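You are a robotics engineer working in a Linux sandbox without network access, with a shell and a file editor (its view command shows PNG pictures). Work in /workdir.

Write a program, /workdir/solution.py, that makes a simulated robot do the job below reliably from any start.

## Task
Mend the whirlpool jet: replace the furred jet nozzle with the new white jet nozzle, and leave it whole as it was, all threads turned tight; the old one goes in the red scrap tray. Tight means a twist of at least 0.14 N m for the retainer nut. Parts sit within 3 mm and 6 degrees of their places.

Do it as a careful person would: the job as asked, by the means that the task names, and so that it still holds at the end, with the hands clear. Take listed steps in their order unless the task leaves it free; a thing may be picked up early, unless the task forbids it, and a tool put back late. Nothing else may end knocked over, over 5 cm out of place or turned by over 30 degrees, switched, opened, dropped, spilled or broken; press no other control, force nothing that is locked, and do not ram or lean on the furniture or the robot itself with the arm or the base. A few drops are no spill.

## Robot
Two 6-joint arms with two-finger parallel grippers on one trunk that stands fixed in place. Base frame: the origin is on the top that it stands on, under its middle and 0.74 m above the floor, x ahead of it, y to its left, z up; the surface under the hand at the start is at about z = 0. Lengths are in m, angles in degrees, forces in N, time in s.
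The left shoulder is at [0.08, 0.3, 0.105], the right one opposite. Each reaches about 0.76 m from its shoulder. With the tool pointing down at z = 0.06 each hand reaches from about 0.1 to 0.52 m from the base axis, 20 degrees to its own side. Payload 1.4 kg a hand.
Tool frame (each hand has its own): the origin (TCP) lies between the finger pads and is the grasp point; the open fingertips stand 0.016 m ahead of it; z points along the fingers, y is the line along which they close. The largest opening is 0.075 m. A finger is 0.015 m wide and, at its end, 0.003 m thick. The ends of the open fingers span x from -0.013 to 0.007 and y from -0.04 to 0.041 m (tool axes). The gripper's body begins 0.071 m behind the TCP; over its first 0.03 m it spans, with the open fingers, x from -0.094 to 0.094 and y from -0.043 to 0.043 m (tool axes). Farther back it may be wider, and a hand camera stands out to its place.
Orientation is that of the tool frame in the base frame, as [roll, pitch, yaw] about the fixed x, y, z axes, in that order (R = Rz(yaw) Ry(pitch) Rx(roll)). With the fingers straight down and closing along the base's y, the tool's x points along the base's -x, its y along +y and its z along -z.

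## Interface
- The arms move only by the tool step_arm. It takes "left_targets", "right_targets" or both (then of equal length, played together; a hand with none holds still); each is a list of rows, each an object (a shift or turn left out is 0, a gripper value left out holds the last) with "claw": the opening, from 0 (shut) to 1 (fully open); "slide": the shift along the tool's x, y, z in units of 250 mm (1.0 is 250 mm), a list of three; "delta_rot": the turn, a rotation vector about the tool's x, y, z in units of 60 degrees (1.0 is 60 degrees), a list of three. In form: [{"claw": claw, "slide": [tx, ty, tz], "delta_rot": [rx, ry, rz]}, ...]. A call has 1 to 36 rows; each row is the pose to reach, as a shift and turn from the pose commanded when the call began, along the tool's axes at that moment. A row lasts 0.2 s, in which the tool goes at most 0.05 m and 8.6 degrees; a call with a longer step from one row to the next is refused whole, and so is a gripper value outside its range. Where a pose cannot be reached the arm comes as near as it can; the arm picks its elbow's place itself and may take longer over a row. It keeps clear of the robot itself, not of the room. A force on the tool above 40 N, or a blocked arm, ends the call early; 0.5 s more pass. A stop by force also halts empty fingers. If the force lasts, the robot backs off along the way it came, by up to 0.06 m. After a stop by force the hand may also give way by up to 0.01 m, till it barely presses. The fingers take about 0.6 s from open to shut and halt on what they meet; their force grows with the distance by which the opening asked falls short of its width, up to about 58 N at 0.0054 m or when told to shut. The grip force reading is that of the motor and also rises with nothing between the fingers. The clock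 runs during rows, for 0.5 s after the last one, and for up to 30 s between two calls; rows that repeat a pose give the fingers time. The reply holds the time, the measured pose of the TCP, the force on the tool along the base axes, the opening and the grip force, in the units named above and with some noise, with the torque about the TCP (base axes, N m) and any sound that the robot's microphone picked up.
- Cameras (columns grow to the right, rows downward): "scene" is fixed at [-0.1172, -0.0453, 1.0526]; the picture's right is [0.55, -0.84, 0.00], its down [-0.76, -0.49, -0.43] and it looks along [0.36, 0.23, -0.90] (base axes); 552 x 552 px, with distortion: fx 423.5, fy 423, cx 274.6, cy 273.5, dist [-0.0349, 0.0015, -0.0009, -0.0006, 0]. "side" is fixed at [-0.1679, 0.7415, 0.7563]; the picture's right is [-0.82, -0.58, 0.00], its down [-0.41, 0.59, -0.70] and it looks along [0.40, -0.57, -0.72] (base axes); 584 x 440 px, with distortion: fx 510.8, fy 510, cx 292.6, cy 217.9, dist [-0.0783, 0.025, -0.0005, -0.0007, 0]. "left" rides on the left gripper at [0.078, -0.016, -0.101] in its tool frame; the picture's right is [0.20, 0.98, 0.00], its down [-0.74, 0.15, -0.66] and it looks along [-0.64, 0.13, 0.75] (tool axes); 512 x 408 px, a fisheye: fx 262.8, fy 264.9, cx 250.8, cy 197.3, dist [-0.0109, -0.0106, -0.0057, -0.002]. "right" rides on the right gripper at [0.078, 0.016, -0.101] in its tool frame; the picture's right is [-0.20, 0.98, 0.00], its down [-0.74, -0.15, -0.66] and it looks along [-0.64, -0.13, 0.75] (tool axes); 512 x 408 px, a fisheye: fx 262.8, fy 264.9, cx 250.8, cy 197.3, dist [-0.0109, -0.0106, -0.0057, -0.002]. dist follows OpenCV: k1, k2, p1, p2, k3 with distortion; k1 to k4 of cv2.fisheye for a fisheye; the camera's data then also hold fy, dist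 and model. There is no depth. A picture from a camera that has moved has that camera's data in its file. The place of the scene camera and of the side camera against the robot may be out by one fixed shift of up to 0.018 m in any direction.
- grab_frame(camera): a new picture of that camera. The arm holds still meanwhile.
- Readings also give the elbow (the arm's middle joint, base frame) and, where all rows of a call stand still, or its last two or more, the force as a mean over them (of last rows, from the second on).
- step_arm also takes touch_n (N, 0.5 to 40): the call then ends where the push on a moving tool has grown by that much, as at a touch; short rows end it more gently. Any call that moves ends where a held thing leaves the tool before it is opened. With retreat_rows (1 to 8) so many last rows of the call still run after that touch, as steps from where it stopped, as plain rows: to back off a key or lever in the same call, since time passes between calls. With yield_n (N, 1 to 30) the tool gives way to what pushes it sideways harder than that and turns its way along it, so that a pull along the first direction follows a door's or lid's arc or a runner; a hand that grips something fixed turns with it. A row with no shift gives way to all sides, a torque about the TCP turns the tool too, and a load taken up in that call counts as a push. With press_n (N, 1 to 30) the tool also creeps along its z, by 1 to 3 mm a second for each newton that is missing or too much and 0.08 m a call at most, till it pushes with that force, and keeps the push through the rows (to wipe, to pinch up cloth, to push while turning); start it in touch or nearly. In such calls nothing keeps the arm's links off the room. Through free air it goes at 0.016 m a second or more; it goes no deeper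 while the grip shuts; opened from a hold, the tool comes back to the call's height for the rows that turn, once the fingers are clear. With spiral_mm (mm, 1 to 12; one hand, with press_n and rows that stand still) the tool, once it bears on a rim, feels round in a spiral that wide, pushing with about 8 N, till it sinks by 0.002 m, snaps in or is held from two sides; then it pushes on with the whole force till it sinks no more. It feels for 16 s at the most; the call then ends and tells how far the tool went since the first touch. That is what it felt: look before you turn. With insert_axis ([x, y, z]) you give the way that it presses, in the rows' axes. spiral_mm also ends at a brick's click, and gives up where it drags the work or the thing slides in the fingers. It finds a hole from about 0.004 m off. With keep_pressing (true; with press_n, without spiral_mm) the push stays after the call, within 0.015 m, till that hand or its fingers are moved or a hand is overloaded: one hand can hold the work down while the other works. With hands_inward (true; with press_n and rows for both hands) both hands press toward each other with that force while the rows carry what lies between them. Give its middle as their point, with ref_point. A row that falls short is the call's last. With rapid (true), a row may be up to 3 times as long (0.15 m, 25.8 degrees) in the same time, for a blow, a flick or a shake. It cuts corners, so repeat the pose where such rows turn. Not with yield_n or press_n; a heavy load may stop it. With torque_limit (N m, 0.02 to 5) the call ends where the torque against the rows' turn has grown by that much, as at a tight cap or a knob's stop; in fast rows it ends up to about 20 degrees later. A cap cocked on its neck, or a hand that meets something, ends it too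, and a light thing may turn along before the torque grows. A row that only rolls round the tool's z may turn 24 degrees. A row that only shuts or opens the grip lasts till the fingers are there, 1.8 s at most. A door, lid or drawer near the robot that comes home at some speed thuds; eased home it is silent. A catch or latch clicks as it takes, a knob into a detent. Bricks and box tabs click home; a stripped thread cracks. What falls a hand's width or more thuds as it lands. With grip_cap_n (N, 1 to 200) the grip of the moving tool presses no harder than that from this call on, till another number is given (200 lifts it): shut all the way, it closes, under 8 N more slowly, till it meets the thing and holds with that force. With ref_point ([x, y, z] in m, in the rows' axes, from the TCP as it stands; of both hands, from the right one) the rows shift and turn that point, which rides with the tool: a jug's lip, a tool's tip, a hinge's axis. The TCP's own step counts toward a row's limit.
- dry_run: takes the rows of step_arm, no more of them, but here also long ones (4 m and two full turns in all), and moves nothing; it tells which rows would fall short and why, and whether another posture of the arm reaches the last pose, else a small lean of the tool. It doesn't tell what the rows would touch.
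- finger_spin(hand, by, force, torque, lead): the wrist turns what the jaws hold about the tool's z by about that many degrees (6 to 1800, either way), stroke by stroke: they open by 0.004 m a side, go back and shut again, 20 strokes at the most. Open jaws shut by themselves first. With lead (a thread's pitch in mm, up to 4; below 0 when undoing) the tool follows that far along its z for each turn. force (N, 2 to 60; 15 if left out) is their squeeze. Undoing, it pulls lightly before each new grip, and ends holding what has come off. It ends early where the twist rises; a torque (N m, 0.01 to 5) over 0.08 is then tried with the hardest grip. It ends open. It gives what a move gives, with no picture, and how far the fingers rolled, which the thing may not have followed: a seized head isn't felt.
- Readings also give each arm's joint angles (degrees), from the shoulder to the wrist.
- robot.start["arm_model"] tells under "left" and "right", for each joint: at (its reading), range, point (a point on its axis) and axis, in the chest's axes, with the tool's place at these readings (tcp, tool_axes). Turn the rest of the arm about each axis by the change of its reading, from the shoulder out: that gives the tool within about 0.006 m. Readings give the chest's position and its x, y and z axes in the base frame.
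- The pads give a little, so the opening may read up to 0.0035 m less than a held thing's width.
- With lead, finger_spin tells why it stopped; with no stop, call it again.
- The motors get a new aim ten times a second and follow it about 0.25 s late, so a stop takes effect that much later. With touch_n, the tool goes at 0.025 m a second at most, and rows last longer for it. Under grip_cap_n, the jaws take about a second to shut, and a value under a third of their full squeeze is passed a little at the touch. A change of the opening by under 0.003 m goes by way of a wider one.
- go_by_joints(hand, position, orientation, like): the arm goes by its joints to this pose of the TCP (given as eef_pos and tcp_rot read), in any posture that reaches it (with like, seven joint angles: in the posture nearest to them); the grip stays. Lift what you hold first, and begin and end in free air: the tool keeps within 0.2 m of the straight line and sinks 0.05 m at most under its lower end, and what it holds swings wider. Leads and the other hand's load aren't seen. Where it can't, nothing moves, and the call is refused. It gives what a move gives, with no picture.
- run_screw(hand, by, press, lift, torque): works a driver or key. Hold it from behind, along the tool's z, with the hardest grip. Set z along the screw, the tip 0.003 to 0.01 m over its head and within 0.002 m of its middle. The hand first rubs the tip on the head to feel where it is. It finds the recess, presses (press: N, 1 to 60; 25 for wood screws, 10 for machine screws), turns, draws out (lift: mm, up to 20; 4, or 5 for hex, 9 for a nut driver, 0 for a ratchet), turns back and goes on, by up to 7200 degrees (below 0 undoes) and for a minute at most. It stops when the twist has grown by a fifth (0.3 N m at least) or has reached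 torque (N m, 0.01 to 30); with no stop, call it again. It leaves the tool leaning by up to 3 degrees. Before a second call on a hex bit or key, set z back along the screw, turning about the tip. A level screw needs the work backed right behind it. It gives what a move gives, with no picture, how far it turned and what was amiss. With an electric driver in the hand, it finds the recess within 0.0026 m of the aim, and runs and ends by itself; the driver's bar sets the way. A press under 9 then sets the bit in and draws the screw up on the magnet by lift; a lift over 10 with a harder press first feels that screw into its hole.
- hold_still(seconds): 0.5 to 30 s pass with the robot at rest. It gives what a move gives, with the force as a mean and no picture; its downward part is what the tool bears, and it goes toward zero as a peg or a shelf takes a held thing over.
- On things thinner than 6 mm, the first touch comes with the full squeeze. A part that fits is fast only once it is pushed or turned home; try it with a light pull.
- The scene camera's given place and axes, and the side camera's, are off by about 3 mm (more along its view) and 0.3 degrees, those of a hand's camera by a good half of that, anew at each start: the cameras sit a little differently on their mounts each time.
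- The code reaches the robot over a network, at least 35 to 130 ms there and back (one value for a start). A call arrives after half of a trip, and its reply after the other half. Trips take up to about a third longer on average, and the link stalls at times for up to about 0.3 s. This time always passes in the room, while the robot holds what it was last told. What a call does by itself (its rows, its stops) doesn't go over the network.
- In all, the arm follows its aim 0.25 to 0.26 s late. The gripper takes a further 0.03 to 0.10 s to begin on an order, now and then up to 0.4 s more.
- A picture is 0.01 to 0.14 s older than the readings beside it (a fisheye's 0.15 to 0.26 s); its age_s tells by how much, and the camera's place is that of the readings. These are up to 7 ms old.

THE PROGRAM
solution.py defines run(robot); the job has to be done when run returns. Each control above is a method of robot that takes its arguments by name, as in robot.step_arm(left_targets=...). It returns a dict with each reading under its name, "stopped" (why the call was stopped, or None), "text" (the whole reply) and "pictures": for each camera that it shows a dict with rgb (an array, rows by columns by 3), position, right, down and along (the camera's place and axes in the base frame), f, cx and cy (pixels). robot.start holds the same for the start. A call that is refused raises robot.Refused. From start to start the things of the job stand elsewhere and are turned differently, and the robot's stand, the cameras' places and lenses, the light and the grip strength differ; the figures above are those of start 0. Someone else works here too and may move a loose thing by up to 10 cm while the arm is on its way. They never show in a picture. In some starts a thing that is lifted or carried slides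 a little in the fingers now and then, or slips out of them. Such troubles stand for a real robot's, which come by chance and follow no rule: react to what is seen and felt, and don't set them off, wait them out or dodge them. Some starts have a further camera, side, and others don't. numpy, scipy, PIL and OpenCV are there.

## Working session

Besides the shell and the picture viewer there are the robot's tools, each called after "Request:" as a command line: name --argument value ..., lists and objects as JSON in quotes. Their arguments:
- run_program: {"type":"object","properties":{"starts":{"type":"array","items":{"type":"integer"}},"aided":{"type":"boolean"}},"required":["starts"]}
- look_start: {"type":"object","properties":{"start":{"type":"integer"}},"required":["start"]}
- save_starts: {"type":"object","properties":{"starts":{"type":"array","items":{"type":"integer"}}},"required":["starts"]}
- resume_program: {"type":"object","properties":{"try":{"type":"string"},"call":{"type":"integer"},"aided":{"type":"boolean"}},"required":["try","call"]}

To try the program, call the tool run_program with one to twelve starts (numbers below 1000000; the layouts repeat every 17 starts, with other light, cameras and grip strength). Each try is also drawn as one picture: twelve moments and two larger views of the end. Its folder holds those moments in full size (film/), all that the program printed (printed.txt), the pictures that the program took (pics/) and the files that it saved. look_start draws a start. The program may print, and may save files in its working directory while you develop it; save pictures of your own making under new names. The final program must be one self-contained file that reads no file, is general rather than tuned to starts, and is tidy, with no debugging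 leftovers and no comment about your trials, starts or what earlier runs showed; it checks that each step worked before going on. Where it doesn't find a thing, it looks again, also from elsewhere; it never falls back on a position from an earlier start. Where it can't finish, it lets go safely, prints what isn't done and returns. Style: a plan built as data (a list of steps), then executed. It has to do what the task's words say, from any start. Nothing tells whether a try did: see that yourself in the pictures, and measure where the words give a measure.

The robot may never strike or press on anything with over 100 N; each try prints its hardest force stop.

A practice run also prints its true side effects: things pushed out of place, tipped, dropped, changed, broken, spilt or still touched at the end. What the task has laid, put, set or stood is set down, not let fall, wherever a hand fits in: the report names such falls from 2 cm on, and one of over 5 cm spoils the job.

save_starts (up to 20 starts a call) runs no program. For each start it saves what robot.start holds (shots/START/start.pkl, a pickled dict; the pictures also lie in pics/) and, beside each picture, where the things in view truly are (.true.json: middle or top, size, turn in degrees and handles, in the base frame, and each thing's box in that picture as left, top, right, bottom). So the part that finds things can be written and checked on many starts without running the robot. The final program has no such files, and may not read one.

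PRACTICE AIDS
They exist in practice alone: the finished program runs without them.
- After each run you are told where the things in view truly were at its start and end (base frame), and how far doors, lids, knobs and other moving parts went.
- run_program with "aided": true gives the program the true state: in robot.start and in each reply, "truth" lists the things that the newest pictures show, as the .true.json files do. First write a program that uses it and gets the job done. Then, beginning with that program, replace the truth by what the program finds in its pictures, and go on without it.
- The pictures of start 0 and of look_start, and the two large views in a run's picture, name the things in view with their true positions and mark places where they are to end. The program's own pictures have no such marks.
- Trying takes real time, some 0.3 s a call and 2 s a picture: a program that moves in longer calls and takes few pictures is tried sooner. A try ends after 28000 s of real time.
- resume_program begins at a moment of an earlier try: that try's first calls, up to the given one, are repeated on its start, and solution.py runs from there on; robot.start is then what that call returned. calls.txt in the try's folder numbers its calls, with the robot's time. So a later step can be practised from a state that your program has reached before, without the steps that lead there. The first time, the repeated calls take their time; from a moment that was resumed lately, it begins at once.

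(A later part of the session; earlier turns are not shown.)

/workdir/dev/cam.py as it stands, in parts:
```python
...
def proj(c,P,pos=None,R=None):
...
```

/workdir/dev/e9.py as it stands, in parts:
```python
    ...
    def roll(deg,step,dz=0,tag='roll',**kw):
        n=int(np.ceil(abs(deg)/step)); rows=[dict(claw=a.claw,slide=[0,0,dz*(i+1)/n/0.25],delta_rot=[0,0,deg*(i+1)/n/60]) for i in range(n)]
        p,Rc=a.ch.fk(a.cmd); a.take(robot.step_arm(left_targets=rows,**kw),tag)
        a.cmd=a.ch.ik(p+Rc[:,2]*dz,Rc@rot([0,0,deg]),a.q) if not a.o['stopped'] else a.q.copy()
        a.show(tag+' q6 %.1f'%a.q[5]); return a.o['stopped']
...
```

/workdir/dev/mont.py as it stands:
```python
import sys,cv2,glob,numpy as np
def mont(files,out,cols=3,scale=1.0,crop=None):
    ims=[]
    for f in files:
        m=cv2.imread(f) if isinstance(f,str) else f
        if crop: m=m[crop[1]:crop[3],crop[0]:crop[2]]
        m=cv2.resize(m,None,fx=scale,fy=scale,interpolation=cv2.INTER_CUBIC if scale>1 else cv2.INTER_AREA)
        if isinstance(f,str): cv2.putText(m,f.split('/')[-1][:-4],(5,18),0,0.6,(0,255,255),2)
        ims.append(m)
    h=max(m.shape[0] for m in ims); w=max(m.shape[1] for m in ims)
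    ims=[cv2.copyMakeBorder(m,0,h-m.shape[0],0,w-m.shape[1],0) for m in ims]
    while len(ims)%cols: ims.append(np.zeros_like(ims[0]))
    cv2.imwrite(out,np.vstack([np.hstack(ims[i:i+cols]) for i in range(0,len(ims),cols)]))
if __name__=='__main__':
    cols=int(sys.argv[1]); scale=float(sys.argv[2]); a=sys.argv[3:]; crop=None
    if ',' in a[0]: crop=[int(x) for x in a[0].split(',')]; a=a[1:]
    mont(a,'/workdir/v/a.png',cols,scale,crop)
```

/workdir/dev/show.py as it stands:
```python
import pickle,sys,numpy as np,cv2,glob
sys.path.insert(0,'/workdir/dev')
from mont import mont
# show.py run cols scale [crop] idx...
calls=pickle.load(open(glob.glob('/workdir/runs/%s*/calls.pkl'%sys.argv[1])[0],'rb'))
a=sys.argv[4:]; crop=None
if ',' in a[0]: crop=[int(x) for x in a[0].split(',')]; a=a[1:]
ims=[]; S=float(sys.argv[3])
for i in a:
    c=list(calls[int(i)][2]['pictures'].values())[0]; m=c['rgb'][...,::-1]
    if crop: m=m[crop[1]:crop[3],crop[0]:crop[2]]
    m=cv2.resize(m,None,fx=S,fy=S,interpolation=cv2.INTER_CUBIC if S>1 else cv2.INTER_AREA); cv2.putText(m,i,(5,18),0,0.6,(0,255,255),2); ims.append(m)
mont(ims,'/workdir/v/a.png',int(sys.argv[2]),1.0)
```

View /workdir/v/a.png

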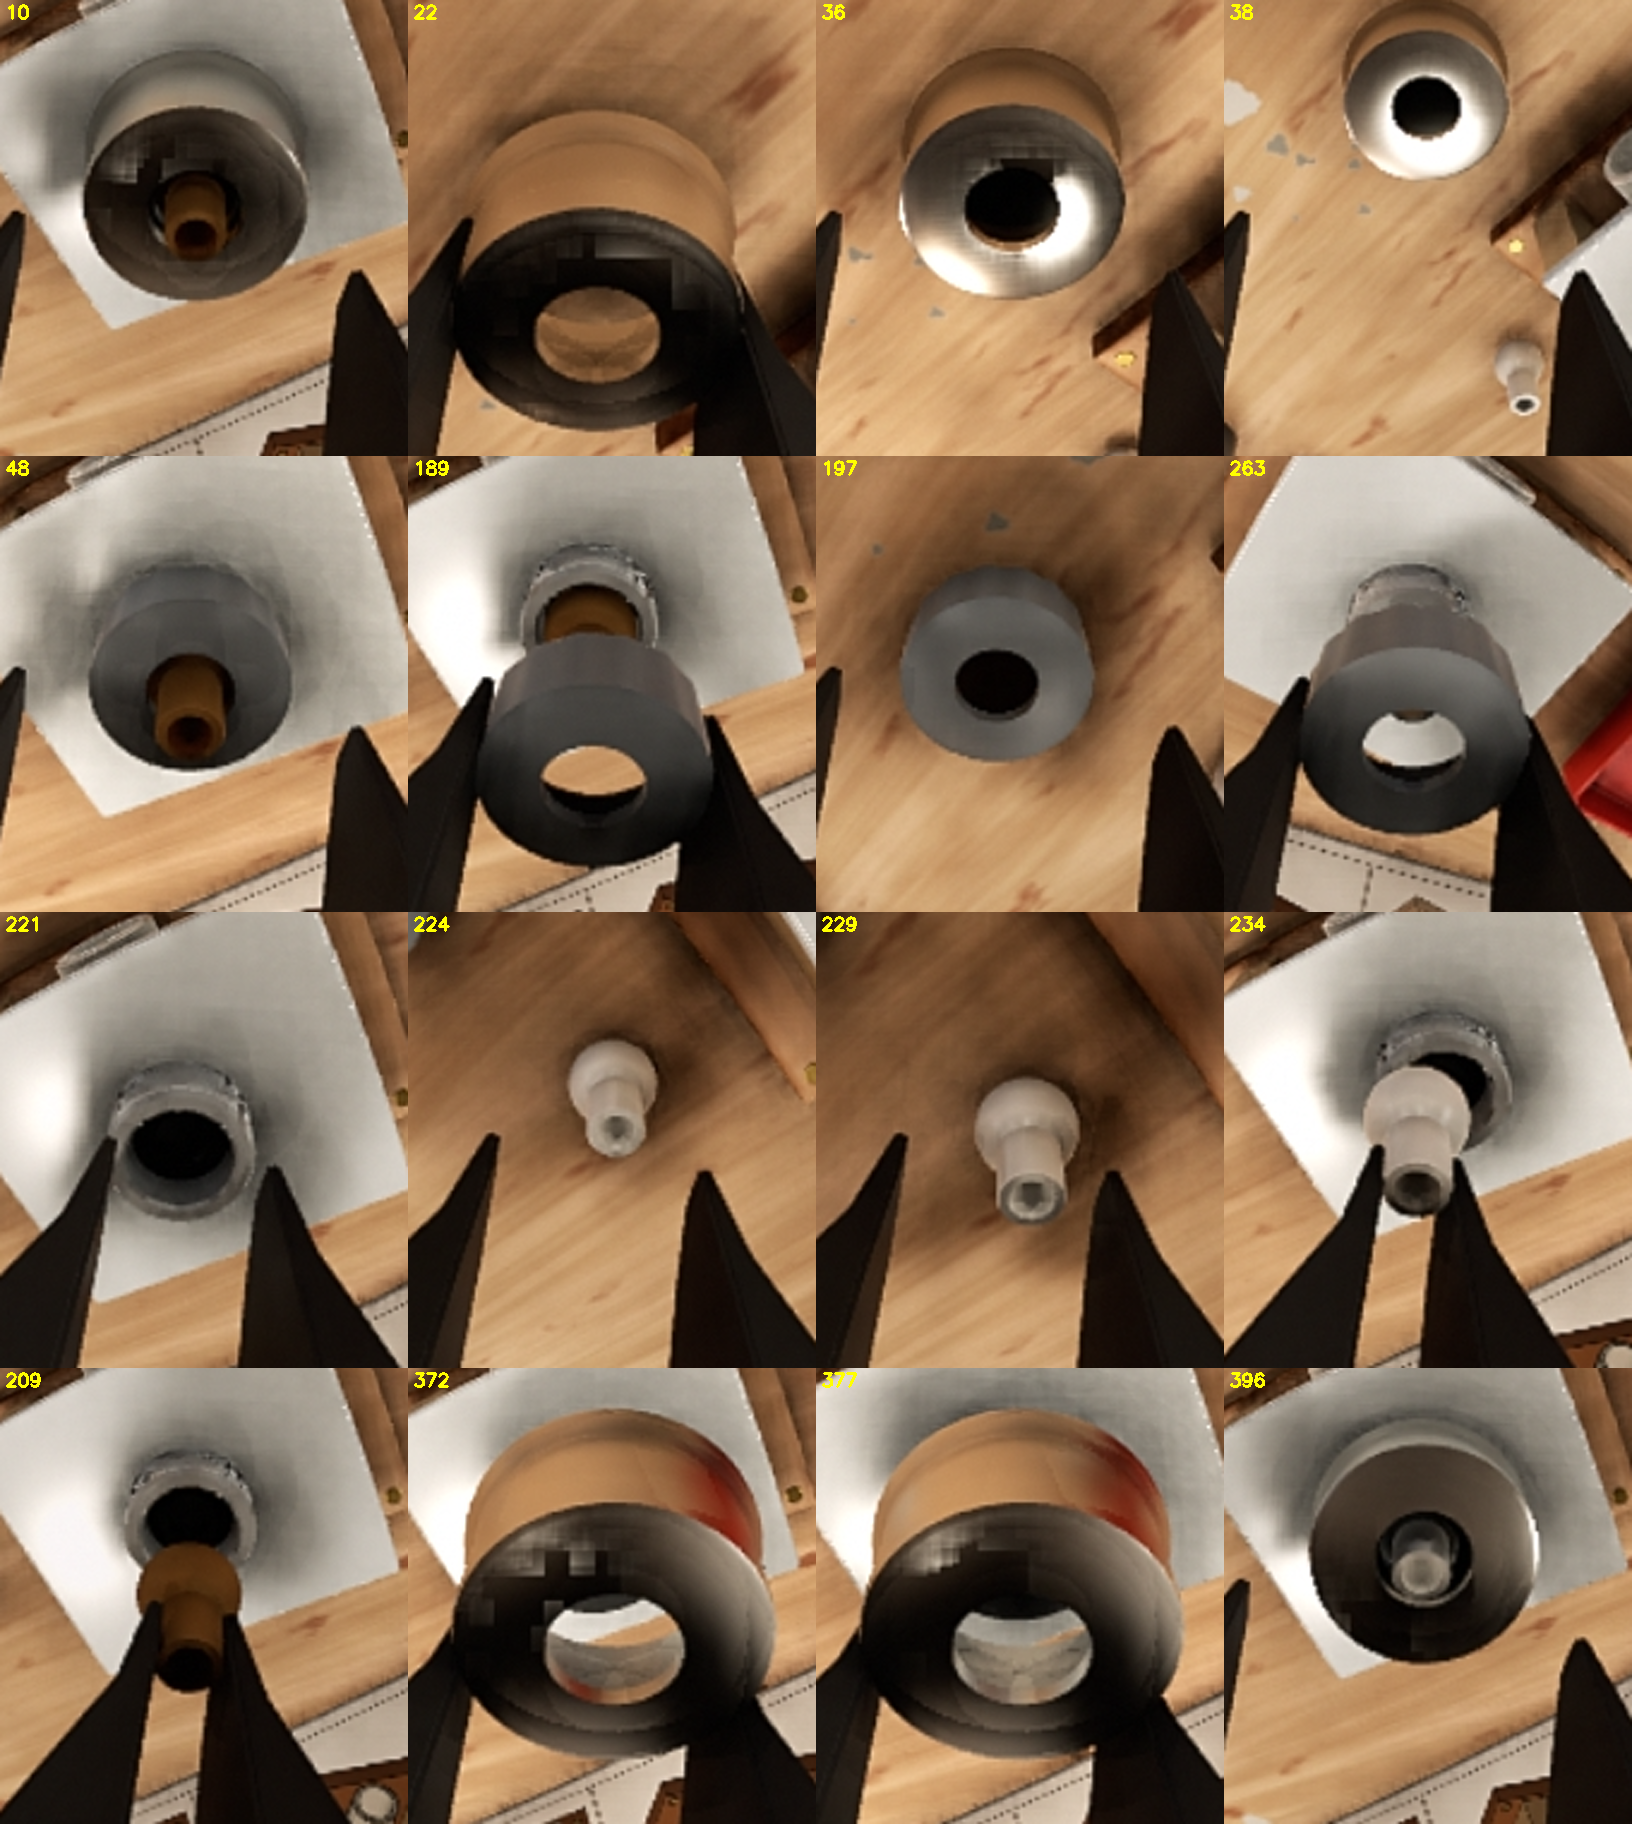

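```bash
cd /workdir; cat > /tmp/s.py <<'E'
import pickle,sys,numpy as np,cv2,json
sys.path.insert(0,'dev')
from cam import *
calls=pickle.load(open('runs/010_start3/calls.pkl','rb'))
print(calls[2][2]['text']); print(calls[2][2].keys()); print(calls[3][2]['text']); print(calls[3][2]['truth'])
for n,kw,o in calls:
    if o.get('stopped'): print(n,{k:v for k,v in kw.items() if 'targets' not in k},o['stopped'],'|',o['text'].split('\n')[-1][:300])
st=calls[0][2]; print(st['arm_model']['left']['range'])
for k in range(17):
    st=pickle.load(open(f'shots/{k}/start.pkl','rb')); T={}
    for cam in ['scene','side','left','right']:
        for t in json.load(open(f'shots/{k}/pics/000_{cam}.true.json')) if isinstance(json.load(open(f'shots/{k}/pics/000_{cam}.true.json')),list) else []: T[t['name']]=t
    s=''
    for cam in ['scene','side','left']:
        c=st['pictures'][cam]; im=c['rgb'].astype(float); w=(im[...,0]-im[...,2])/(im.sum(2)+30)
        g=np.stack(np.meshgrid(np.arange(0.1,0.4,.004),np.arange(-.1,.5,.004),[0]),-1).reshape(-1,3); uv=proj(c,g).round().astype(int); ok=(uv>=0).all(1)&(uv[:,0]<im.shape[1])&(uv[:,1]<im.shape[0]); uv=uv[ok]
        v=w[uv[:,1],uv[:,0]]; px=im[uv[:,1],uv[:,0]]; wood=(v>0.1)&(v<0.3)&(px.sum(1)>250); neu=(v<0.08)&(px.sum(1)>400)
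        s+=' %s wood %s %s neutral %s'%(cam,np.median(px[wood],0).astype(int) if wood.any() else '',np.percentile(v[wood],[5,50,95]).round(2) if wood.any() else '',np.percentile(v[neu],[10,90]).round(2) if neu.any() else '')
    print(k,s)
E
python3 /tmp/s.py
```

```text
t: 3.4
left_eef_pos: [0.2794, 0.1369, 0.1493]
left_tcp_rot: [179.9, 0.0, 143.3]
left_force: [-6.0, 3.9, -5.1]
left_torque: [-0.1, -0.03, 0.07]
left_grip_width: 0.0753
left_finger_force: 0.1
left_joint angles: [36.7, 10.1, 0.0, 88.1, 81.8, 90.1, 0.0]
left_elbow: [0.1119, 0.2586, 0.3616]
right_eef_pos: [0.397, -0.2942, 0.126]
right_tcp_rot: [179.4, -0.5, 179.9]
right_force: [-0.5, 0.3, -0.4]
right_torque: [0.02, 0.01, 0.0]
right_grip_width: 0.0751
right_finger_force: 0.0
right_joint angles: [0.6, 25.0, 0.0, 73.8, 81.6, 89.4, 0.7]
right_elbow: [0.1955, -0.3004, 0.3438]
left joints allow a turn about the tool's z of: [120.0, -120.0]
chest position: [-0.0001, -0.0001, 0.1049]
chest axes: [[1.0, 0.0, 0.0], [0.0, 1.0, 0.0], [0.0, 0.0, 1.0]]
dict_keys(['stopped', 'text', 't', 'left_eef_pos', 'left_tcp_rot', 'left_force', 'left_torque', 'left_grip_width', 'left_finger_force', 'left_joint angles', 'left_elbow', 'right_eef_pos', 'right_tcp_rot', 'right_force', 'right_torque', 'right_grip_width', 'right_finger_force', 'right_joint angles', 'right_elbow', "left joints allow a turn about the tool's z of", 'chest position', 'chest axes', 'truth', 'pictures'])
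taken
[{'name': 'white jet nozzle', 'centre': [0.293, 0.019, 0.018], 'size': [0.026, 0.026, 0.036], 'yaw': -87.0, 'tilt': 0, 'foot_top_z': [0.0, 0.036]}, {'name': 'retainer nut', 'centre': [0.28, 0.137, 0.074], 'size': [0.049, 0.049, 0.021], 'yaw': -90.0, 'tilt': 0, 'foot_top_z': [0.064, 0.085]}, {'name': 'chrome trim ring', 'centre': [0.28, 0.137, 0.073], 'size': [0.064, 0.064, 0.034], 'yaw': -90.0, 'tilt': 0, 'foot_top_z': [0.056, 0.09]}, {'name': 'furred jet nozzle', 'centre': [0.28, 0.137, 0.083], 'size': [0.026, 0.026, 0.036], 'yaw': -90.0, 'tilt': 0, 'foot_top_z': [0.065, 0.101]}, {'name': 'jet scrap', 'top': [0.265, 0.294, 0.004], 'size': [0.079, 0.114], 'yaw': -87.0}, {'name': 'white mosaic tile', 'centre': [0.358, -0.238, 0.006], 'size': [0.045, 0.045, 0.011], 'yaw': -87.0, 'tilt': 0, 'foot_top_z': [0.0, 0.011]}, {'name': 'green mosaic tile', 'centre': [0.438, -0.238, 0.006], 'size': [0.045, 0.045, 0.011], 'yaw': -88.0, 'tilt': 0, 'foot_top_z': [0.0, 0.011]}, {'name': 'green mosaic tile', 'centre': [0.278, -0.238, 0.006], 'size': [0.045, 0.045, 0.011], 'yaw': -95.0, 'tilt': 0, 'foot_top_z': [0.0, 0.011]}, {'name': 'blue mosaic tile', 'centre': [0.358, -0.153, 0.006], 'size': [0.045, 0.045, 0.011], 'yaw': -86.0, 'tilt': 0, 'foot_top_z': [0.0, 0.011]}, {'name': 'blue mosaic tile', 'centre': [0.438, -0.153, 0.006], 'size': [0.045, 0.045, 0.011], 'yaw': -92.0, 'tilt': 0, 'foot_top_z': [0.0, 0.011]}, {'name': 'red scrap tray', 'centre': [0.265, 0.294, 0.013], 'size': [0.085, 0.12, 0.026], 'yaw': -87.0, 'tilt': 0, 'foot_top_z': [0.0, 0.026]}, {'name': 'drain leaflet', 'centre': [0.594, -0.393, 0.133], 'size': [0.42, 0.193, 0.265], 'yaw': -90.0, 'tilt': 0, 'foot_top_z': [0.0, 0.265]}, {'name': 'white mosaic tile', 'centre': [0.278, -0.153, 0.006], 'size': [0.045, 0.045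, 0.011], 'yaw': -93.0, 'tilt': 0, 'foot_top_z': [0.0, 0.011]}, {'name': 'drain cover', 'centre': [0.41, -0.483, 0.004], 'size': [0.298, 0.053, 0.008], 'yaw': -90.0, 'tilt': 0, 'foot_top_z': [0.0, 0.009]}, {'name': 'spacer block', 'centre': [0.195, -0.253, 0.007], 'size': [0.022, 0.058, 0.014], 'yaw': 0.0, 'tilt': 0, 'foot_top_z': [0.0, 0.014]}, {'name': 'spacer block', 'centre': [0.195, -0.353, 0.007], 'size': [0.022, 0.058, 0.014], 'yaw': 0.0, 'tilt': 0, 'foot_top_z': [0.0, 0.014]}]
step_arm {'torque_limit': 0.12} stopped in row 9 (left hand): the torque grew by the amount asked; the commanded pose is now the measured one | stopped in row 9 (left hand): the torque grew by the amount asked; the commanded pose is now the measured one
[[-148.0, 173.0], [-88.0, 118.0], [0.0, 0.0], [2.0, 175.0], [-88.0, 88.0], [2.0, 178.0], [-118.0, 118.0]]
0  scene wood [229 192 145] [0.11 0.14 0.22] neutral [0.   0.05] side wood [234 192 143] [0.11 0.15 0.24] neutral [0.01 0.05] left wood [237 192 139] [0.11 0.16 0.23] neutral [0.   0.07]
1  scene wood [229 186 128] [0.12 0.16 0.23] neutral [0.03 0.06] side wood [219 180 125] [0.1  0.16 0.25] neutral [0.02 0.08] left wood [204 164 112] [0.11 0.16 0.21] neutral [0.02 0.08]
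2  scene wood [212 178 129] [0.11 0.15 0.23] neutral [0.01 0.06] side wood [218 179 123] [0.12 0.17 0.26] neutral [0.04 0.07] left wood [246 190 128] [0.15 0.2  0.28] neutral [-0.02  0.07]
3  scene wood [198 158 111] [0.14 0.17 0.22] neutral [0.01 0.05] side wood [210 166 116] [0.14 0.18 0.24] neutral [0.02 0.06] left wood [188 141  96] [0.12 0.2  0.24] neutral [0.03 0.06]
4  scene wood [205 169 121] [0.11 0.16 0.21] neutral [0.01 0.06] side wood [181 149 114] [0.1  0.14 0.21] neutral [-0.    0.07] left wood [204 164 120] [0.11 0.16 0.19] neutral [0.   0.06]
5  scene wood [216 170 113] [0.15 0.19 0.26] neutral [0.01 0.07] side wood [220 173 116] [0.14 0.19 0.28] neutral [0.03 0.06] left wood [228 173 111] [0.17 0.22 0.29] neutral [-0.04  0.06]
6  scene wood [228 179 122] [0.15 0.19 0.26] neutral [0.   0.06] side wood [202 163 112] [0.13 0.18 0.24] neutral [0.01 0.06] left wood [177 137  91] [0.14 0.19 0.26] neutral [0.02 0.05]
7  scene wood [216 168 115] [0.11 0.18 0.24] neutral [0.03 0.07] side wood [191 147 102] [0.13 0.19 0.25] neutral [0.03 0.07] left wood [183 140  98] [0.11 0.18 0.23] neutral [0.01 0.06]
8  scene wood [195 146  91] [0.17 0.22 0.27] neutral [0.04 0.07] side wood [201 153  98] [0.14 0.21 0.27] neutral [0.02 0.06] left wood [190 146  92] [0.12 0.22 0.27] neutral [0.03 0.06]
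9  scene wood [192 140  93] [0.14 0.21 0.26] neutral [0.04 0.07] side wood [211 156 105] [0.12 0.21 0.27] neutral [0.02 0.07] left wood [183 137  91] [0.11 0.2  0.25] neutral [0.07 0.08]
10  scene wood [210 166 111] [0.15 0.19 0.24] neutral [0.03 0.06] side wood [215 177 122] [0.13 0.17 0.23] neutral [0.01 0.05] left wood [195 147  97] [0.17 0.21 0.24] neutral [0.04 0.06]
11  scene wood [196 147 100] [0.16 0.2  0.27] neutral [0.02 0.06] side wood [209 158 106] [0.14 0.2  0.26] neutral [0.03 0.07] left wood [210 157 105] [0.16 0.21 0.27] neutral [0.03 0.07]
12  scene wood [232 196 144] [0.11 0.14 0.23] neutral [0.01 0.06] side wood [245 201 145] [0.11 0.16 0.25] neutral [0.   0.07] left wood [215 171 118] [0.12 0.17 0.25] neutral [0.03 0.07]
13  scene wood [205 158 103] [0.16 0.2  0.25] neutral [0.03 0.07] side wood [180 138  89] [0.14 0.21 0.26] neutral [0.03 0.07] left wood [189 140  90] [0.12 0.22 0.27] neutral [0.04 0.08]
14  scene wood [199 158 107] [0.12 0.18 0.24] neutral [0.03 0.06] side wood [245 188 129] [0.12 0.18 0.26] neutral [0.01 0.07] left wood [196 147  97] [0.11 0.2  0.24] neutral [0.04 0.07]
15  scene wood [211 167 113] [0.15 0.19 0.24] neutral [0.02 0.06] side wood [201 165 114] [0.13 0.17 0.23] neutral [0.   0.05] left wood [161 123  82] [0.16 0.2  0.23] neutral [0.02 0.05]
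16  scene wood [211 168 115] [0.13 0.18 0.24] neutral [0.04 0.07] side wood [215 179 127] [0.11 0.16 0.23] neutral [0.01 0.06] left wood [227 177 119] [0.11 0.18 0.23] neutral [0.04 0.06]
```

```bash
cd /workdir; python3 dev/show.py 010 2 5 130,130,360,270 3 197 224 36
```

```text
(no output)
```

View /workdir/v/a.png

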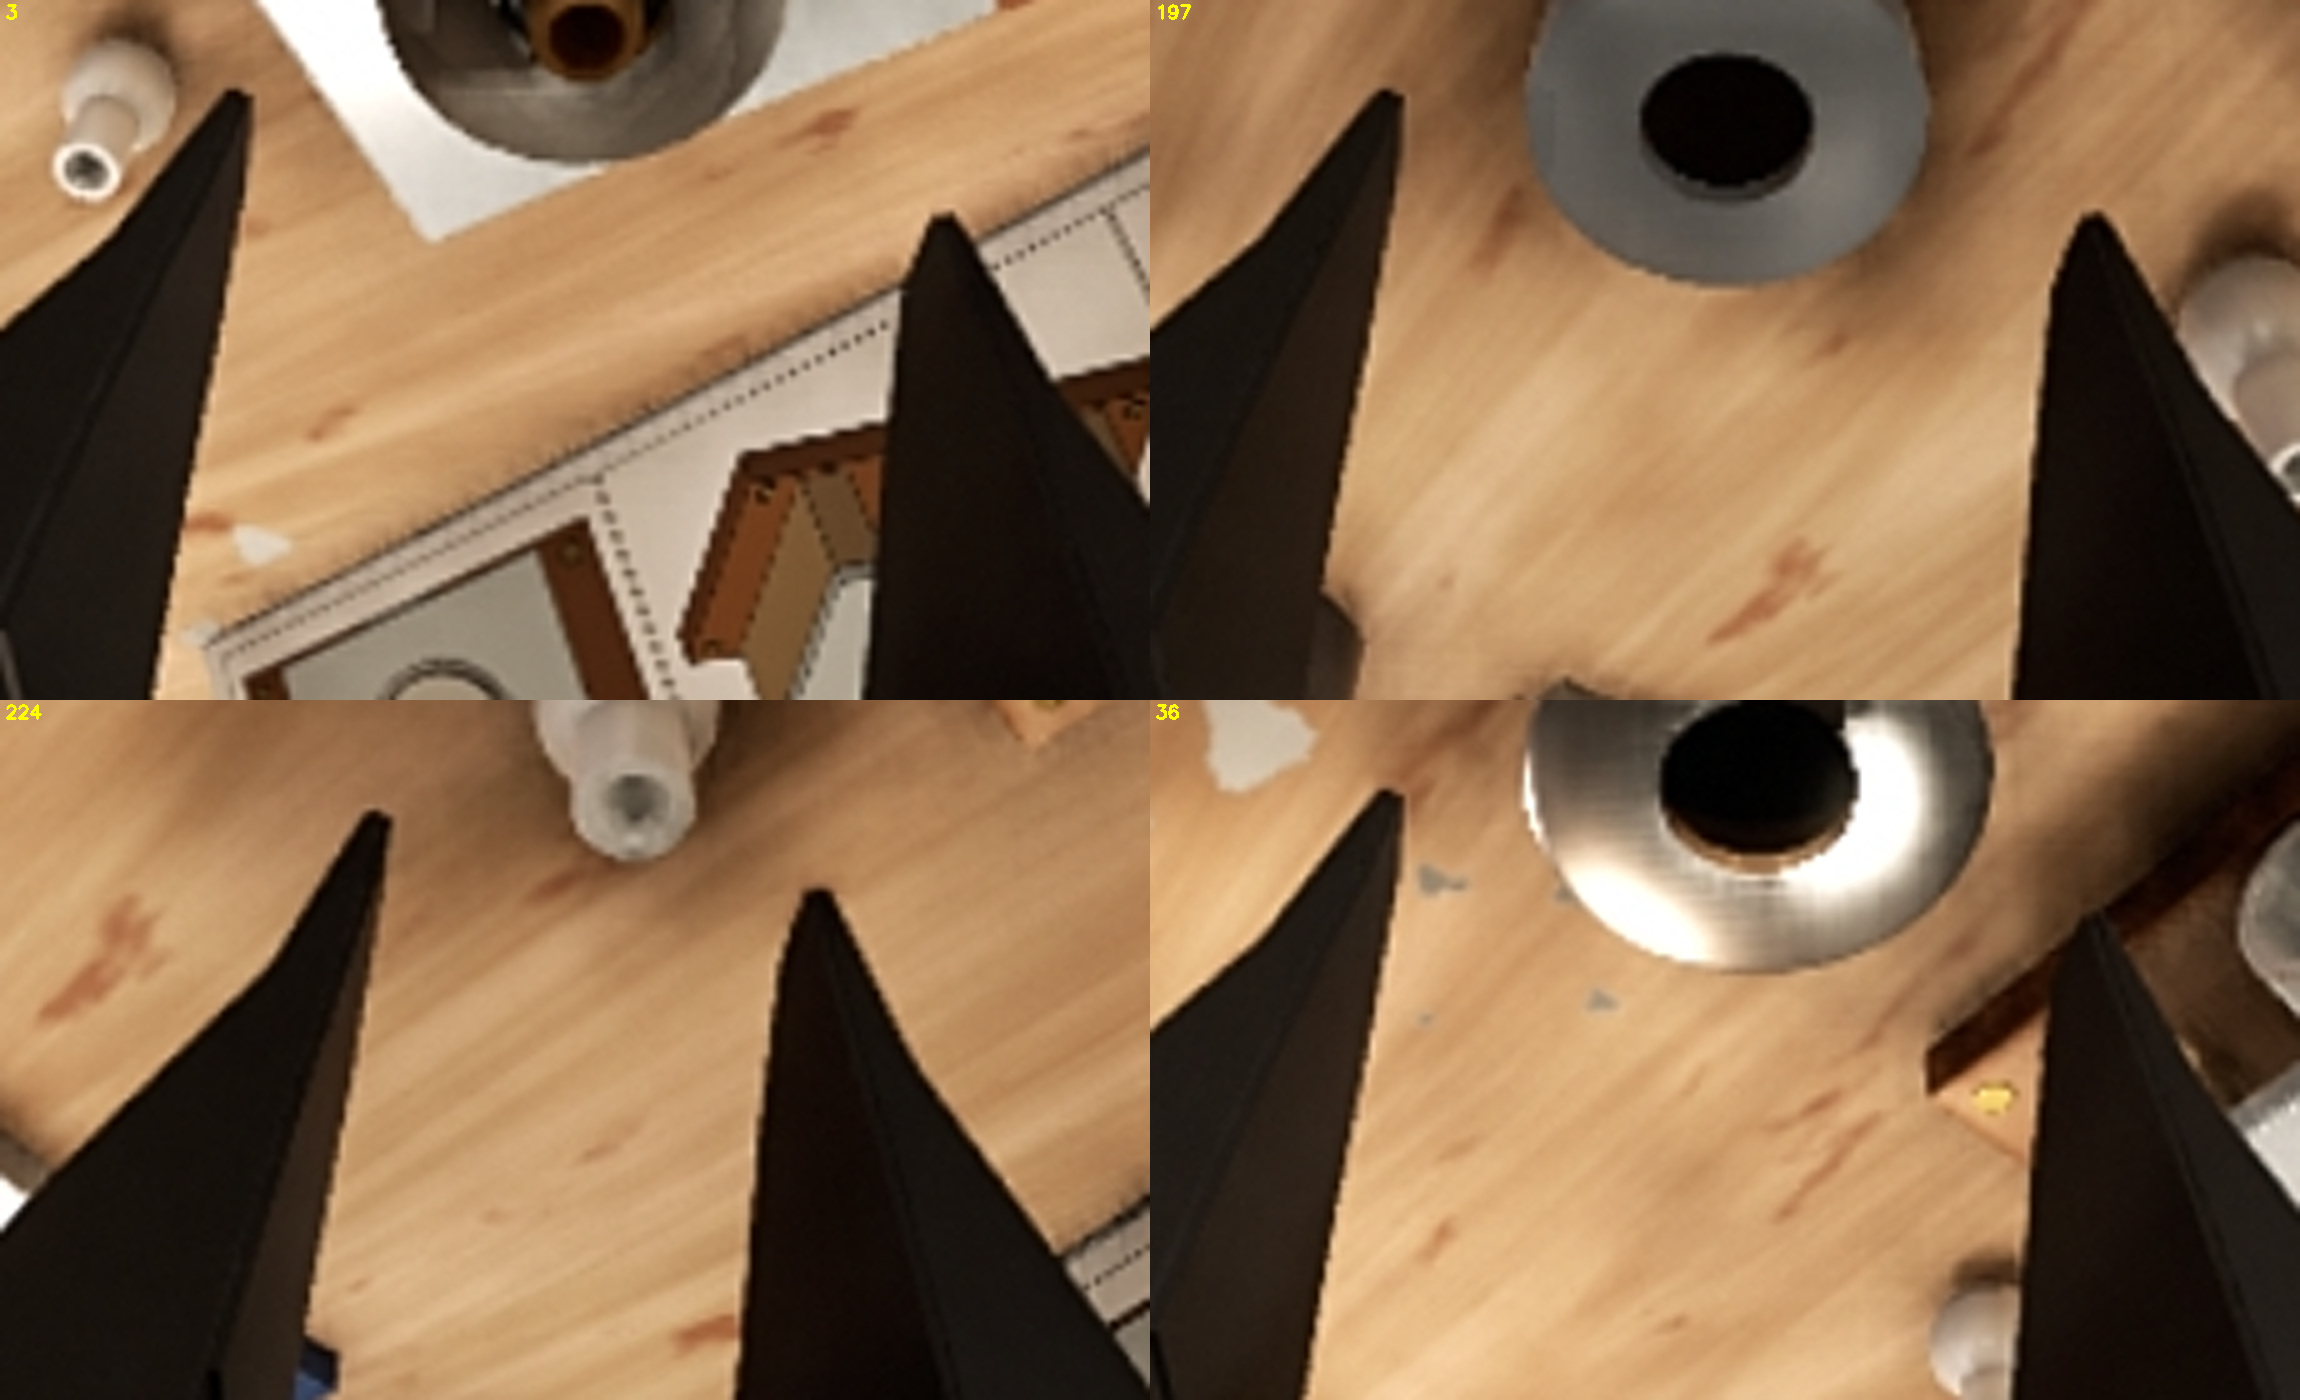

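```bash
mkdir -p /workdir/src && cd /workdir/src && cat > p1_base.py <<'E'
"""Mend the whirlpool jet: swap the furred nozzle for the white one and rebuild the jet.

Lengths are in metres and angles in degrees. A pose is a 4 x 4 matrix in the base frame.
"""
from dataclasses import dataclass
from functools import cached_property

import cv2
import numpy as np
from scipy.ndimage import map_coordinates
from scipy.optimize import least_squares
from scipy.spatial.transform import Rotation

X, Y, Z = np.eye(3)
MM = 0.001


class Trouble(Exception):
    """A step did not work out."""


# ---------------------------------------------------------------- geometry

def turn(vector):
    return cv2.Rodrigues(np.radians(np.asarray(vector, float)))[0]


def turn_of(rotation):
    return Rotation.from_matrix(rotation[:3, :3]).as_rotvec(degrees=True)


def frame(origin=(0, 0, 0), rotation=np.eye(3)):
    pose = np.eye(4)
    pose[:3, :3], pose[:3, 3] = rotation, origin
    return pose


def inverse(pose):
    return frame(-pose[:3, :3].T @ pose[:3, 3], pose[:3, :3].T)


def apply(pose, points):
    return np.asarray(points) @ pose[:3, :3].T + pose[:3, 3]


def shifted(pose, shift):
    return frame(pose[:3, 3] + shift, pose[:3, :3])


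def difference(pose, other):
    """Shift (mm) and turn (degrees) that lead from one pose to the other."""
    return np.r_[(other[:3, 3] - pose[:3, 3]) / MM, turn_of(other[:3, :3] @ pose[:3, :3].T)]


def length(vector):
    return np.linalg.norm(vector, axis=-1)


def unit(vector):
    return vector / (length(vector)[..., None] + 1e-12)


def angle_between(a, b):
    return np.degrees(np.arccos(np.clip(unit(a) @ unit(b), -1, 1)))


def heading(vector):
    return np.degrees(np.arctan2(vector[1], vector[0]))


def wrapped(angle, period=360):
    return (angle + period / 2) % period - period / 2


def aligning(a, b):
    """The smallest rotation that takes direction a to direction b."""
    axis = np.cross(a, b)
    return turn(unit(axis if length(axis) > 1e-9 else np.cross(a, [0.6, 0.8, 0])) * angle_between(a, b))


def downward(yaw):
    """Tool orientation with the fingers straight down and the wrist toward the given heading."""
    return turn(yaw * Z) @ np.diag([-1.0, 1.0, -1.0])


def span(reach, step):
    count = int(round(reach / step))
    return np.arange(-count, count + 1) * step


def grid(*axes):
    return np.stack(np.meshgrid(*axes, indexing='ij'), -1).reshape(-1, len(axes))


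def circle(radius, height, count):
    """Points and tangents of a level circle."""
    angles = np.linspace(0, 2 * np.pi, count, endpoint=False)
    out = np.c_[np.cos(angles), np.sin(angles), np.zeros(count)]
    return radius * out + height * Z, np.cross(Z, out)


def polyline(corners, step):
    """Points and tangents along straight edges, short of their corners."""
    pieces = []
    for a, b in zip(corners[:-1], corners[1:]):
        count = max(1, int(length(b - a) / step))
        pieces.append((a + np.outer((np.arange(count) + 0.5) / count, b - a), np.tile(unit(b - a), (count, 1))))
    return joined(pieces)


def joined(pieces):
    return tuple(np.vstack(column) for column in zip(*pieces))


def rectangle(half, height):
    return np.array([[sx * half[0], sy * half[1], height] for sx, sy in [(-1, -1), (1, -1), (1, 1), (-1, 1), (-1, -1)]])
E
cat > p2_view.py <<'E'


# ---------------------------------------------------------------- pictures

class View:
    """A picture with its camera's pose, its colour maps and a mask of what can be trusted in it."""

    DIRECTIONS = 12

    def __init__(self, picture, pose=None):
        self.lens = picture
        self.rgb = np.asarray(picture['rgb'], np.float32)
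        self.pose = self.given_pose(picture) if pose is None else pose
        self.clear = np.zeros(self.rgb.shape[:2], np.uint8)
        self.clear[3:-3, 3:-3] = 1
        if picture.get('model') == 'fisheye':
            rows, columns = np.indices(self.clear.shape)
            self.clear[np.hypot(columns - picture['cx'], rows - picture['cy']) > 0.93 * picture['f']] = 0
        self.maps = {}

    @staticmethod
    def given_pose(picture):
        axes = np.array([picture['right'], picture['down'], picture['along']]).T
        return frame(picture['position'], Rotation.from_matrix(axes).as_matrix())

    @property
    def eye(self):
        return self.pose[:3, 3]

    def project(self, points):
        x, y, z = np.moveaxis(apply(inverse(self.pose), points), -1, 0)
        lens, k = self.lens, self.lens.get('dist', np.zeros(5))
        if lens.get('model') == 'fisheye':
            radius = np.hypot(x, y) + 1e-12
            angle = np.arctan2(radius, z)
            square = np.minimum(angle, 1.2) ** 2
            gain = angle * (1 + square * (k[0] + square * (k[1] + square * (k[2] + square * k[3])))) / radius
            u, v = x * gain, y * gain
        else:
            a, b = x / np.maximum(z, 1e-3), y / np.maximum(z, 1e-3)
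            square = np.minimum(a * a + b * b, 1.5)
            gain = 1 + square * (k[0] + square * (k[1] + square * k[4]))
            u = a * gain + 2 * k[2] * a * b + k[3] * (square + 2 * a * a)
            v = b * gain + 2 * k[3] * a * b + k[2] * (square + 2 * b * b)
        return np.stack([lens['f'] * u + lens['cx'], lens.get('fy', lens['f']) * v + lens['cy']], -1)

    def cells(self, pixels):
        rows, columns = self.clear.shape
        return (np.clip(np.rint(pixels[..., 1]), 0, rows - 1).astype(int),
                np.clip(np.rint(pixels[..., 0]), 0, columns - 1).astype(int))

    def sees(self, points):
        return self.clear[self.cells(self.project(points))] > 0

    def hide(self, points, margin=3):
        """Mask the convex outline of these points."""
        hull = cv2.convexHull(np.clip(self.project(points), -5000, 5000).astype(np.int32))
        cv2.fillPoly(self.clear, [hull], 0)
        cv2.polylines(self.clear, [hull], True, 0, 2 * margin + 1)

    def mean(self, image, points, least=0.0):
        """Mean of a map over the visible ones among the points; 0 where too few are visible."""
        cells = self.cells(self.project(points))
        seen = self.clear[cells]
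        return (image[cells] * seen).sum(-1) / np.maximum(seen.sum(-1), 1) * (seen.mean(-1) >= least)

    @cached_property
    def smooth(self):
        return cv2.GaussianBlur(self.rgb, (0, 0), 0.8)

    @cached_property
    def warmth(self):
        """Red over blue, scaled so that bare wood is at 1 and colourless things are near 0."""
        red, green, blue = np.moveaxis(self.smooth, -1, 0)
        warmth = (red - blue) / (red + green + blue + 30)
        wood = (warmth > 0.11) & (warmth < 0.28) & (red > 140)
        return warmth / (np.median(warmth[wood]) if wood.sum() > 500 else 0.19)

    @cached_property
    def grey(self):
        return np.clip((0.8 - self.warmth) / 0.3, 0, 1)

    @cached_property
    def pale(self):
        return self.grey * np.clip((self.smooth.mean(-1) - 65) / 35, 0, 1)

    @cached_property
    def red(self):
        red, green = self.smooth[..., 0], self.smooth[..., 1]
        return np.clip(((red - green) / (red + green + 20) - 0.33) / 0.08, 0, 1)

    @cached_property
    def wood(self):
        return (1 - self.grey) * np.clip((1.9 - self.warmth) / 0.2, 0, 1) * (1 - self.red)

    def channels(self, kind):
        red, green, blue = np.moveaxis(self.smooth, -1, 0)
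        return {'plate': [blue - 0.75 * red], 'any': [(red + green + blue) / 3, red - blue]}[kind]

    def edge_map(self, kind, slack):
        """For each direction, from 0 to 1: is there an edge within so many pixels?"""
        if (kind, slack) not in self.maps:
            slopes = [np.gradient(channel) for channel in self.channels(kind)]
            total = np.sqrt(sum(down ** 2 + right ** 2 for down, right in slopes))
            disc = cv2.getStructuringElement(cv2.MORPH_ELLIPSE, (2 * slack + 1,) * 2)
            layers = []
            for angle in np.arange(self.DIRECTIONS) * np.pi / self.DIRECTIONS:
                across = np.sqrt(sum((right * np.cos(angle) + down * np.sin(angle)) ** 2 for down, right in slopes))
                layer = (across / (total + 1e-3)) ** 10 * total ** 2 / (total ** 2 + 36)
                layers.append(cv2.GaussianBlur(cv2.dilate(layer.astype(np.float32), disc), (0, 0), 0.6 * slack + 0.3))
            self.maps[kind, slack] = np.array(layers)
        return self.maps[kind, slack]

    def normals(self, points, tangents):
        pixels = self.project(points)
        along = unit(self.project(points + 1e-4 * tangents) - pixels)
        return pixels, np.stack([along[..., 1], -along[..., 0]], -1)

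    def edge_scores(self, points, tangents, shifts, kind='any', slack=1):
        """How well an outline meets the picture's edges under each of the shifts."""
        normals = self.normals(points, tangents)[1]
        layers = np.rint(np.arctan2(normals[:, 1], normals[:, 0]) / np.pi * self.DIRECTIONS).astype(int) % self.DIRECTIONS
        cells = self.cells(self.project(points + shifts[:, None]))
        return np.where(self.clear[cells], self.edge_map(kind, slack)[(layers, *cells)], 0.3).mean(-1)

    def nearest_edges(self, points, tangents, reach, kind):
        """For each outline point: the edge next to it, the direction across, and how distinct it is."""
        pixels, normals = self.normals(points, tangents)
        steps = span(reach + 0.5, 0.125)
        probes = pixels[:, None] + normals[:, None] * steps[:, None]
        slope = np.sqrt(sum(
            (8 * np.gradient(map_coordinates(channel, [probes[..., 1], probes[..., 0]], mode='nearest'), axis=1)) ** 2
            for channel in self.channels(kind)))
        peak = (slope >= np.roll(slope, 1, 1)) & (slope >= np.roll(slope, -1, 1)) & (abs(steps) <= reach)
        best = np.argmax(peak * slope * np.exp(-0.5 * (steps / reach) ** 2), axis=1)
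        each = np.arange(len(points))
        strength = (peak * slope)[each, best]
        return probes[each, best], normals, strength ** 2 / (strength ** 2 + 16)

    def fit(self, outline, pose, spread, kind='any', reaches=(4, 3, 2, 1.5)):
        """Fit a body's pose to the edges of the picture.

        outline(eye) gives the body's visible edges in its own frame; spread tells how far the pose may be off
        along (mm) and about (degrees) the body's axes. Returns the pose and the share of its edges that were met.
        """
        def moved(change):
            return pose @ frame(change[:3] * MM, turn(change[3:]))

        def misses(change):
            off = np.sum((self.project(apply(moved(change), points)) - found) * normals, 1)
            return np.r_[off * np.sqrt(weights / (1 + (off / (0.25 * reach)) ** 2)), 0.7 * change / spread]

        change = np.zeros(6)
        for reach in reaches:
            now = moved(change)
            points, tangents = outline(apply(inverse(now), self.eye))
            seen = self.sees(apply(now, points))
            if seen.sum() < max(8, 0.3 * len(seen)):
                return pose, 0.0
            points, tangents = points[seen], tangents[seen]
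            found, normals, weights = self.nearest_edges(apply(now, points), tangents @ now[:3, :3].T, reach, kind)
            change = least_squares(misses, change, method='lm', xtol=1e-4, ftol=1e-4).x
        off = np.sum((self.project(apply(moved(change), points)) - found) * normals, 1)
        return moved(change), float(np.mean(weights * (abs(off) < 0.7)))
E
cat > /tmp/fing.py <<'E'
import sys,pickle
src=open('/workdir/src/p1_base.py').read()+open('/workdir/src/p2_view.py').read(); exec(src)
np.set_printoptions(precision=2,suppress=True,linewidth=170)
def tool(o,h): return frame(o[h+'_eef_pos'],Rotation.from_euler('xyz',o[h+'_tcp_rot'],degrees=True).as_matrix())
data=[]
M={}
for k in range(17):
    st=pickle.load(open(f'/workdir/shots/{k}/start.pkl','rb'))
    for h in ['left','right']:
        c=st['pictures'][h]; m=inverse(tool(st,h))@View.given_pose(c); M.setdefault(h,[]).append(np.r_[m[:3,3]*1000,turn_of(m)])
        data.append((h,c,st[h+'_grip_width'],len(data)))
for h in M: print(h,np.mean(M[h],0),np.std(M[h],0))
MM_={h:frame(np.mean(M[h],0)[:3]*MM,turn(np.mean(M[h],0)[3:])) for h in M}
calls=pickle.load(open('/workdir/runs/010_start3/calls.pkl','rb'))
for i,w in [(197,.075),(224,.045),(219,.03375),(38,0.075),(253,.0375)]: data.append(('left',calls[i][2]['pictures']['left'],w,6))
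print([d[2] for d in data])
G=np.array([[10,17,-20],[8.5,6.5,-2],[7,2.7,15.5],[7,0,15.5],[-5,0,15.5],[-30,0,-20]],float)
def outl(G,w,cnt=(12,12,1,4,24)):
    P=[];T=[]
    for s in (1,-1):
        C=(G*MM+[0,w/2,0])*[1,s,1]
        for a,b,n in zip(C[:-1],C[1:],cnt):
            t=np.linspace(.15,.85,n) if n>1 else np.array([.5]); P.append(a+np.outer(t,b-a)); T.append(np.tile(unit(b-a),(n,1)))
    return np.vstack(P),np.vstack(T)
V=[View(c,MM_[h]) for h,c,w,j in data]; ch=np.zeros((34,6))
mv=lambda x:frame(x[:3]*MM,turn(x[3:]))
for j in range(34):
    P,T=outl(G,0.075); sh=grid(span(.004,.0005),span(.004,.0005),span(.003,.001)); s=V[j].edge_scores(P,T,sh); ch[j,:3]=sh[s.argmax()]*1000
G0=G.copy()
for reach in [5,4,3,2,1.5,1.5]:
    F=[]
    for v,(h,c,w,j) in zip(V,data):
        w=0.075 if w>0.073 else w
        P,T=outl(G,w); F.append(v.nearest_edges(apply(mv(ch[j]),P),T,reach,'any'))
    def res(x,raw=False):
        g=x[:18].reshape(6,3).copy(); g[3:,1]=0; cc=x[18:].reshape(34,6); r=[]
        for v,(h,c,w,j),(f,n,wt) in zip(V,data,F):
            w=0.075 if w>0.073 else w
            off=np.sum((v.project(apply(mv(cc[j]),outl(g,w)[0]))-f)*n,1); r.append(off if raw else off*np.sqrt(wt/(1+(off/(.25*reach))**2)))
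        if raw: return np.array(r)
        return np.r_[np.concatenate(r),(cc/[1.5,1.5,1.5,.25,.25,.25]).ravel()*.7,((x[:18].reshape(6,3)-G0)/[[3,3,.01],[3,3,3],[3,3,3],[3,3,3],[3,3,3],[3,3,.01]]).ravel()]
    import scipy.sparse as sp
    n=len(F[0][0]); S=sp.lil_matrix((n*len(V)+204+18,222)); S[:n*len(V),:18]=1
    for i,d in enumerate(data): S[i*n:(i+1)*n,18+6*d[3]:24+6*d[3]]=1
    for i in range(204): S[n*len(V)+i,18+i]=1
    for i in range(18): S[n*len(V)+204+i,i]=1
    r=least_squares(res,np.r_[G.ravel(),ch.ravel()],jac_sparsity=S,max_nfev=15); G=r.x[:18].reshape(6,3); G[3:,1]=0; ch=r.x[18:].reshape(34,6)
    print(reach,np.median(abs(res(r.x,True))),np.mean(abs(res(r.x,True))<.5))
print(G); print(ch.mean(0),ch.std(0)); print(ch[::2]); print(np.median(res(r.x,True),0))
E
python3 /tmp/fing.py
```

```text
left [  77.88  -16.15 -100.59  -34.35  -27.95   74.71] [0.55 0.3  0.16 0.06 0.06 0.06]
right [  77.58   16.32 -101.33  -29.51  -36.25   96.82] [0.44 0.52 0.16 0.07 0.07 0.06]
[0.075, 0.075, 0.075, 0.0751, 0.0752, 0.0751, 0.0753, 0.0751, 0.0748, 0.0748, 0.0752, 0.0749, 0.0748, 0.0749, 0.0754, 0.0748, 0.0751, 0.0751, 0.0752, 0.0751, 0.0749, 0.0751, 0.075, 0.0751, 0.075, 0.0748, 0.0748, 0.0749, 0.0751, 0.075, 0.0752, 0.075, 0.0752, 0.0748, 0.075, 0.045, 0.03375, 0.075, 0.0375]
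5 0.2392441193005848 0.7053701015965167
4 0.23420405803452965 0.7266569908079342
3 0.23499430083870826 0.7389937106918238
2 0.2177047196930531 0.7467343976777939
1.5 0.2212944235044714 0.733430091920658
1.5 0.2290085872226374 0.7254475084663764
[[  7.51  16.15 -20.  ]
 [  7.05   6.27  -7.75]
 [  7.09   2.31  14.67]
 [  5.74   0.    15.15]
 [ -6.21   0.    14.48]
 [-31.76   0.   -20.  ]]
[-0.12 -0.47 -0.12  0.03  0.    0.01] [1.38 1.07 1.51 0.05 0.02 0.05]
[[-0.66  0.06  1.02 -0.01  0.03  0.07]
 [-0.32 -0.3  -0.78 -0.04  0.01  0.07]
 [-0.76 -0.87  1.81  0.02  0.02  0.04]
 [-2.35 -1.24  1.22 -0.08  0.    0.07]
 [-2.16 -2.15  1.01  0.08 -0.    0.01]
 [ 2.06  0.58  0.48 -0.08  0.02  0.08]
 [-2.85  1.07  3.14  0.01  0.03  0.02]
 [-0.82 -0.52  0.28  0.07  0.01 -0.  ]
 [-1.7  -1.39  2.23  0.04  0.01  0.06]
 [-2.69 -1.71  0.38 -0.12  0.01  0.16]
 [-0.36 -1.21  0.76  0.08 -0.   -0.05]
 [-0.21 -2.12 -0.68  0.02  0.01  0.02]
 [ 1.01 -1.74 -1.02 -0.02  0.01  0.02]
 [ 1.39  1.19 -0.36 -0.05 -0.01 -0.  ]
 [ 0.47 -0.58 -0.26 -0.02 -0.02  0.05]
 [-1.04 -2.07 -0.7   0.06 -0.    0.01]
 [-1.34 -1.74  2.75  0.    0.04  0.08]]
[ 0.76  0.57  0.63  0.18  0.67  0.3   0.   -0.29  0.25  0.96  1.44  1.32  0.08  0.07  0.03  0.02  0.02  0.01  0.02  0.08  0.01  0.01 -0.01 -0.   -0.01 -0.1   0.04  0.15
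  0.02 -0.13 -0.12 -0.11  0.02  0.04  0.12  0.23  0.13  0.27  0.26  0.18  0.14  0.12  0.11  0.03 -0.04 -0.14 -0.14 -0.18 -0.26 -0.26 -0.36 -0.17 -0.18  0.11  0.36  0.23
  0.16  0.62  0.75  0.53  0.59  1.07  1.45  1.56  2.46 -0.    0.09  0.03  0.08  0.1   0.04  0.02  0.01  0.02  0.02  0.    0.   -0.03  0.02 -0.01 -0.08  0.16  0.26  0.24
  0.12  0.12  0.02 -0.   -0.1  -0.1  -0.13 -0.13 -0.12 -0.11  0.01  0.02  0.1   0.13  0.15  0.28  0.25  0.4   0.4   0.4   0.53  0.52]
```

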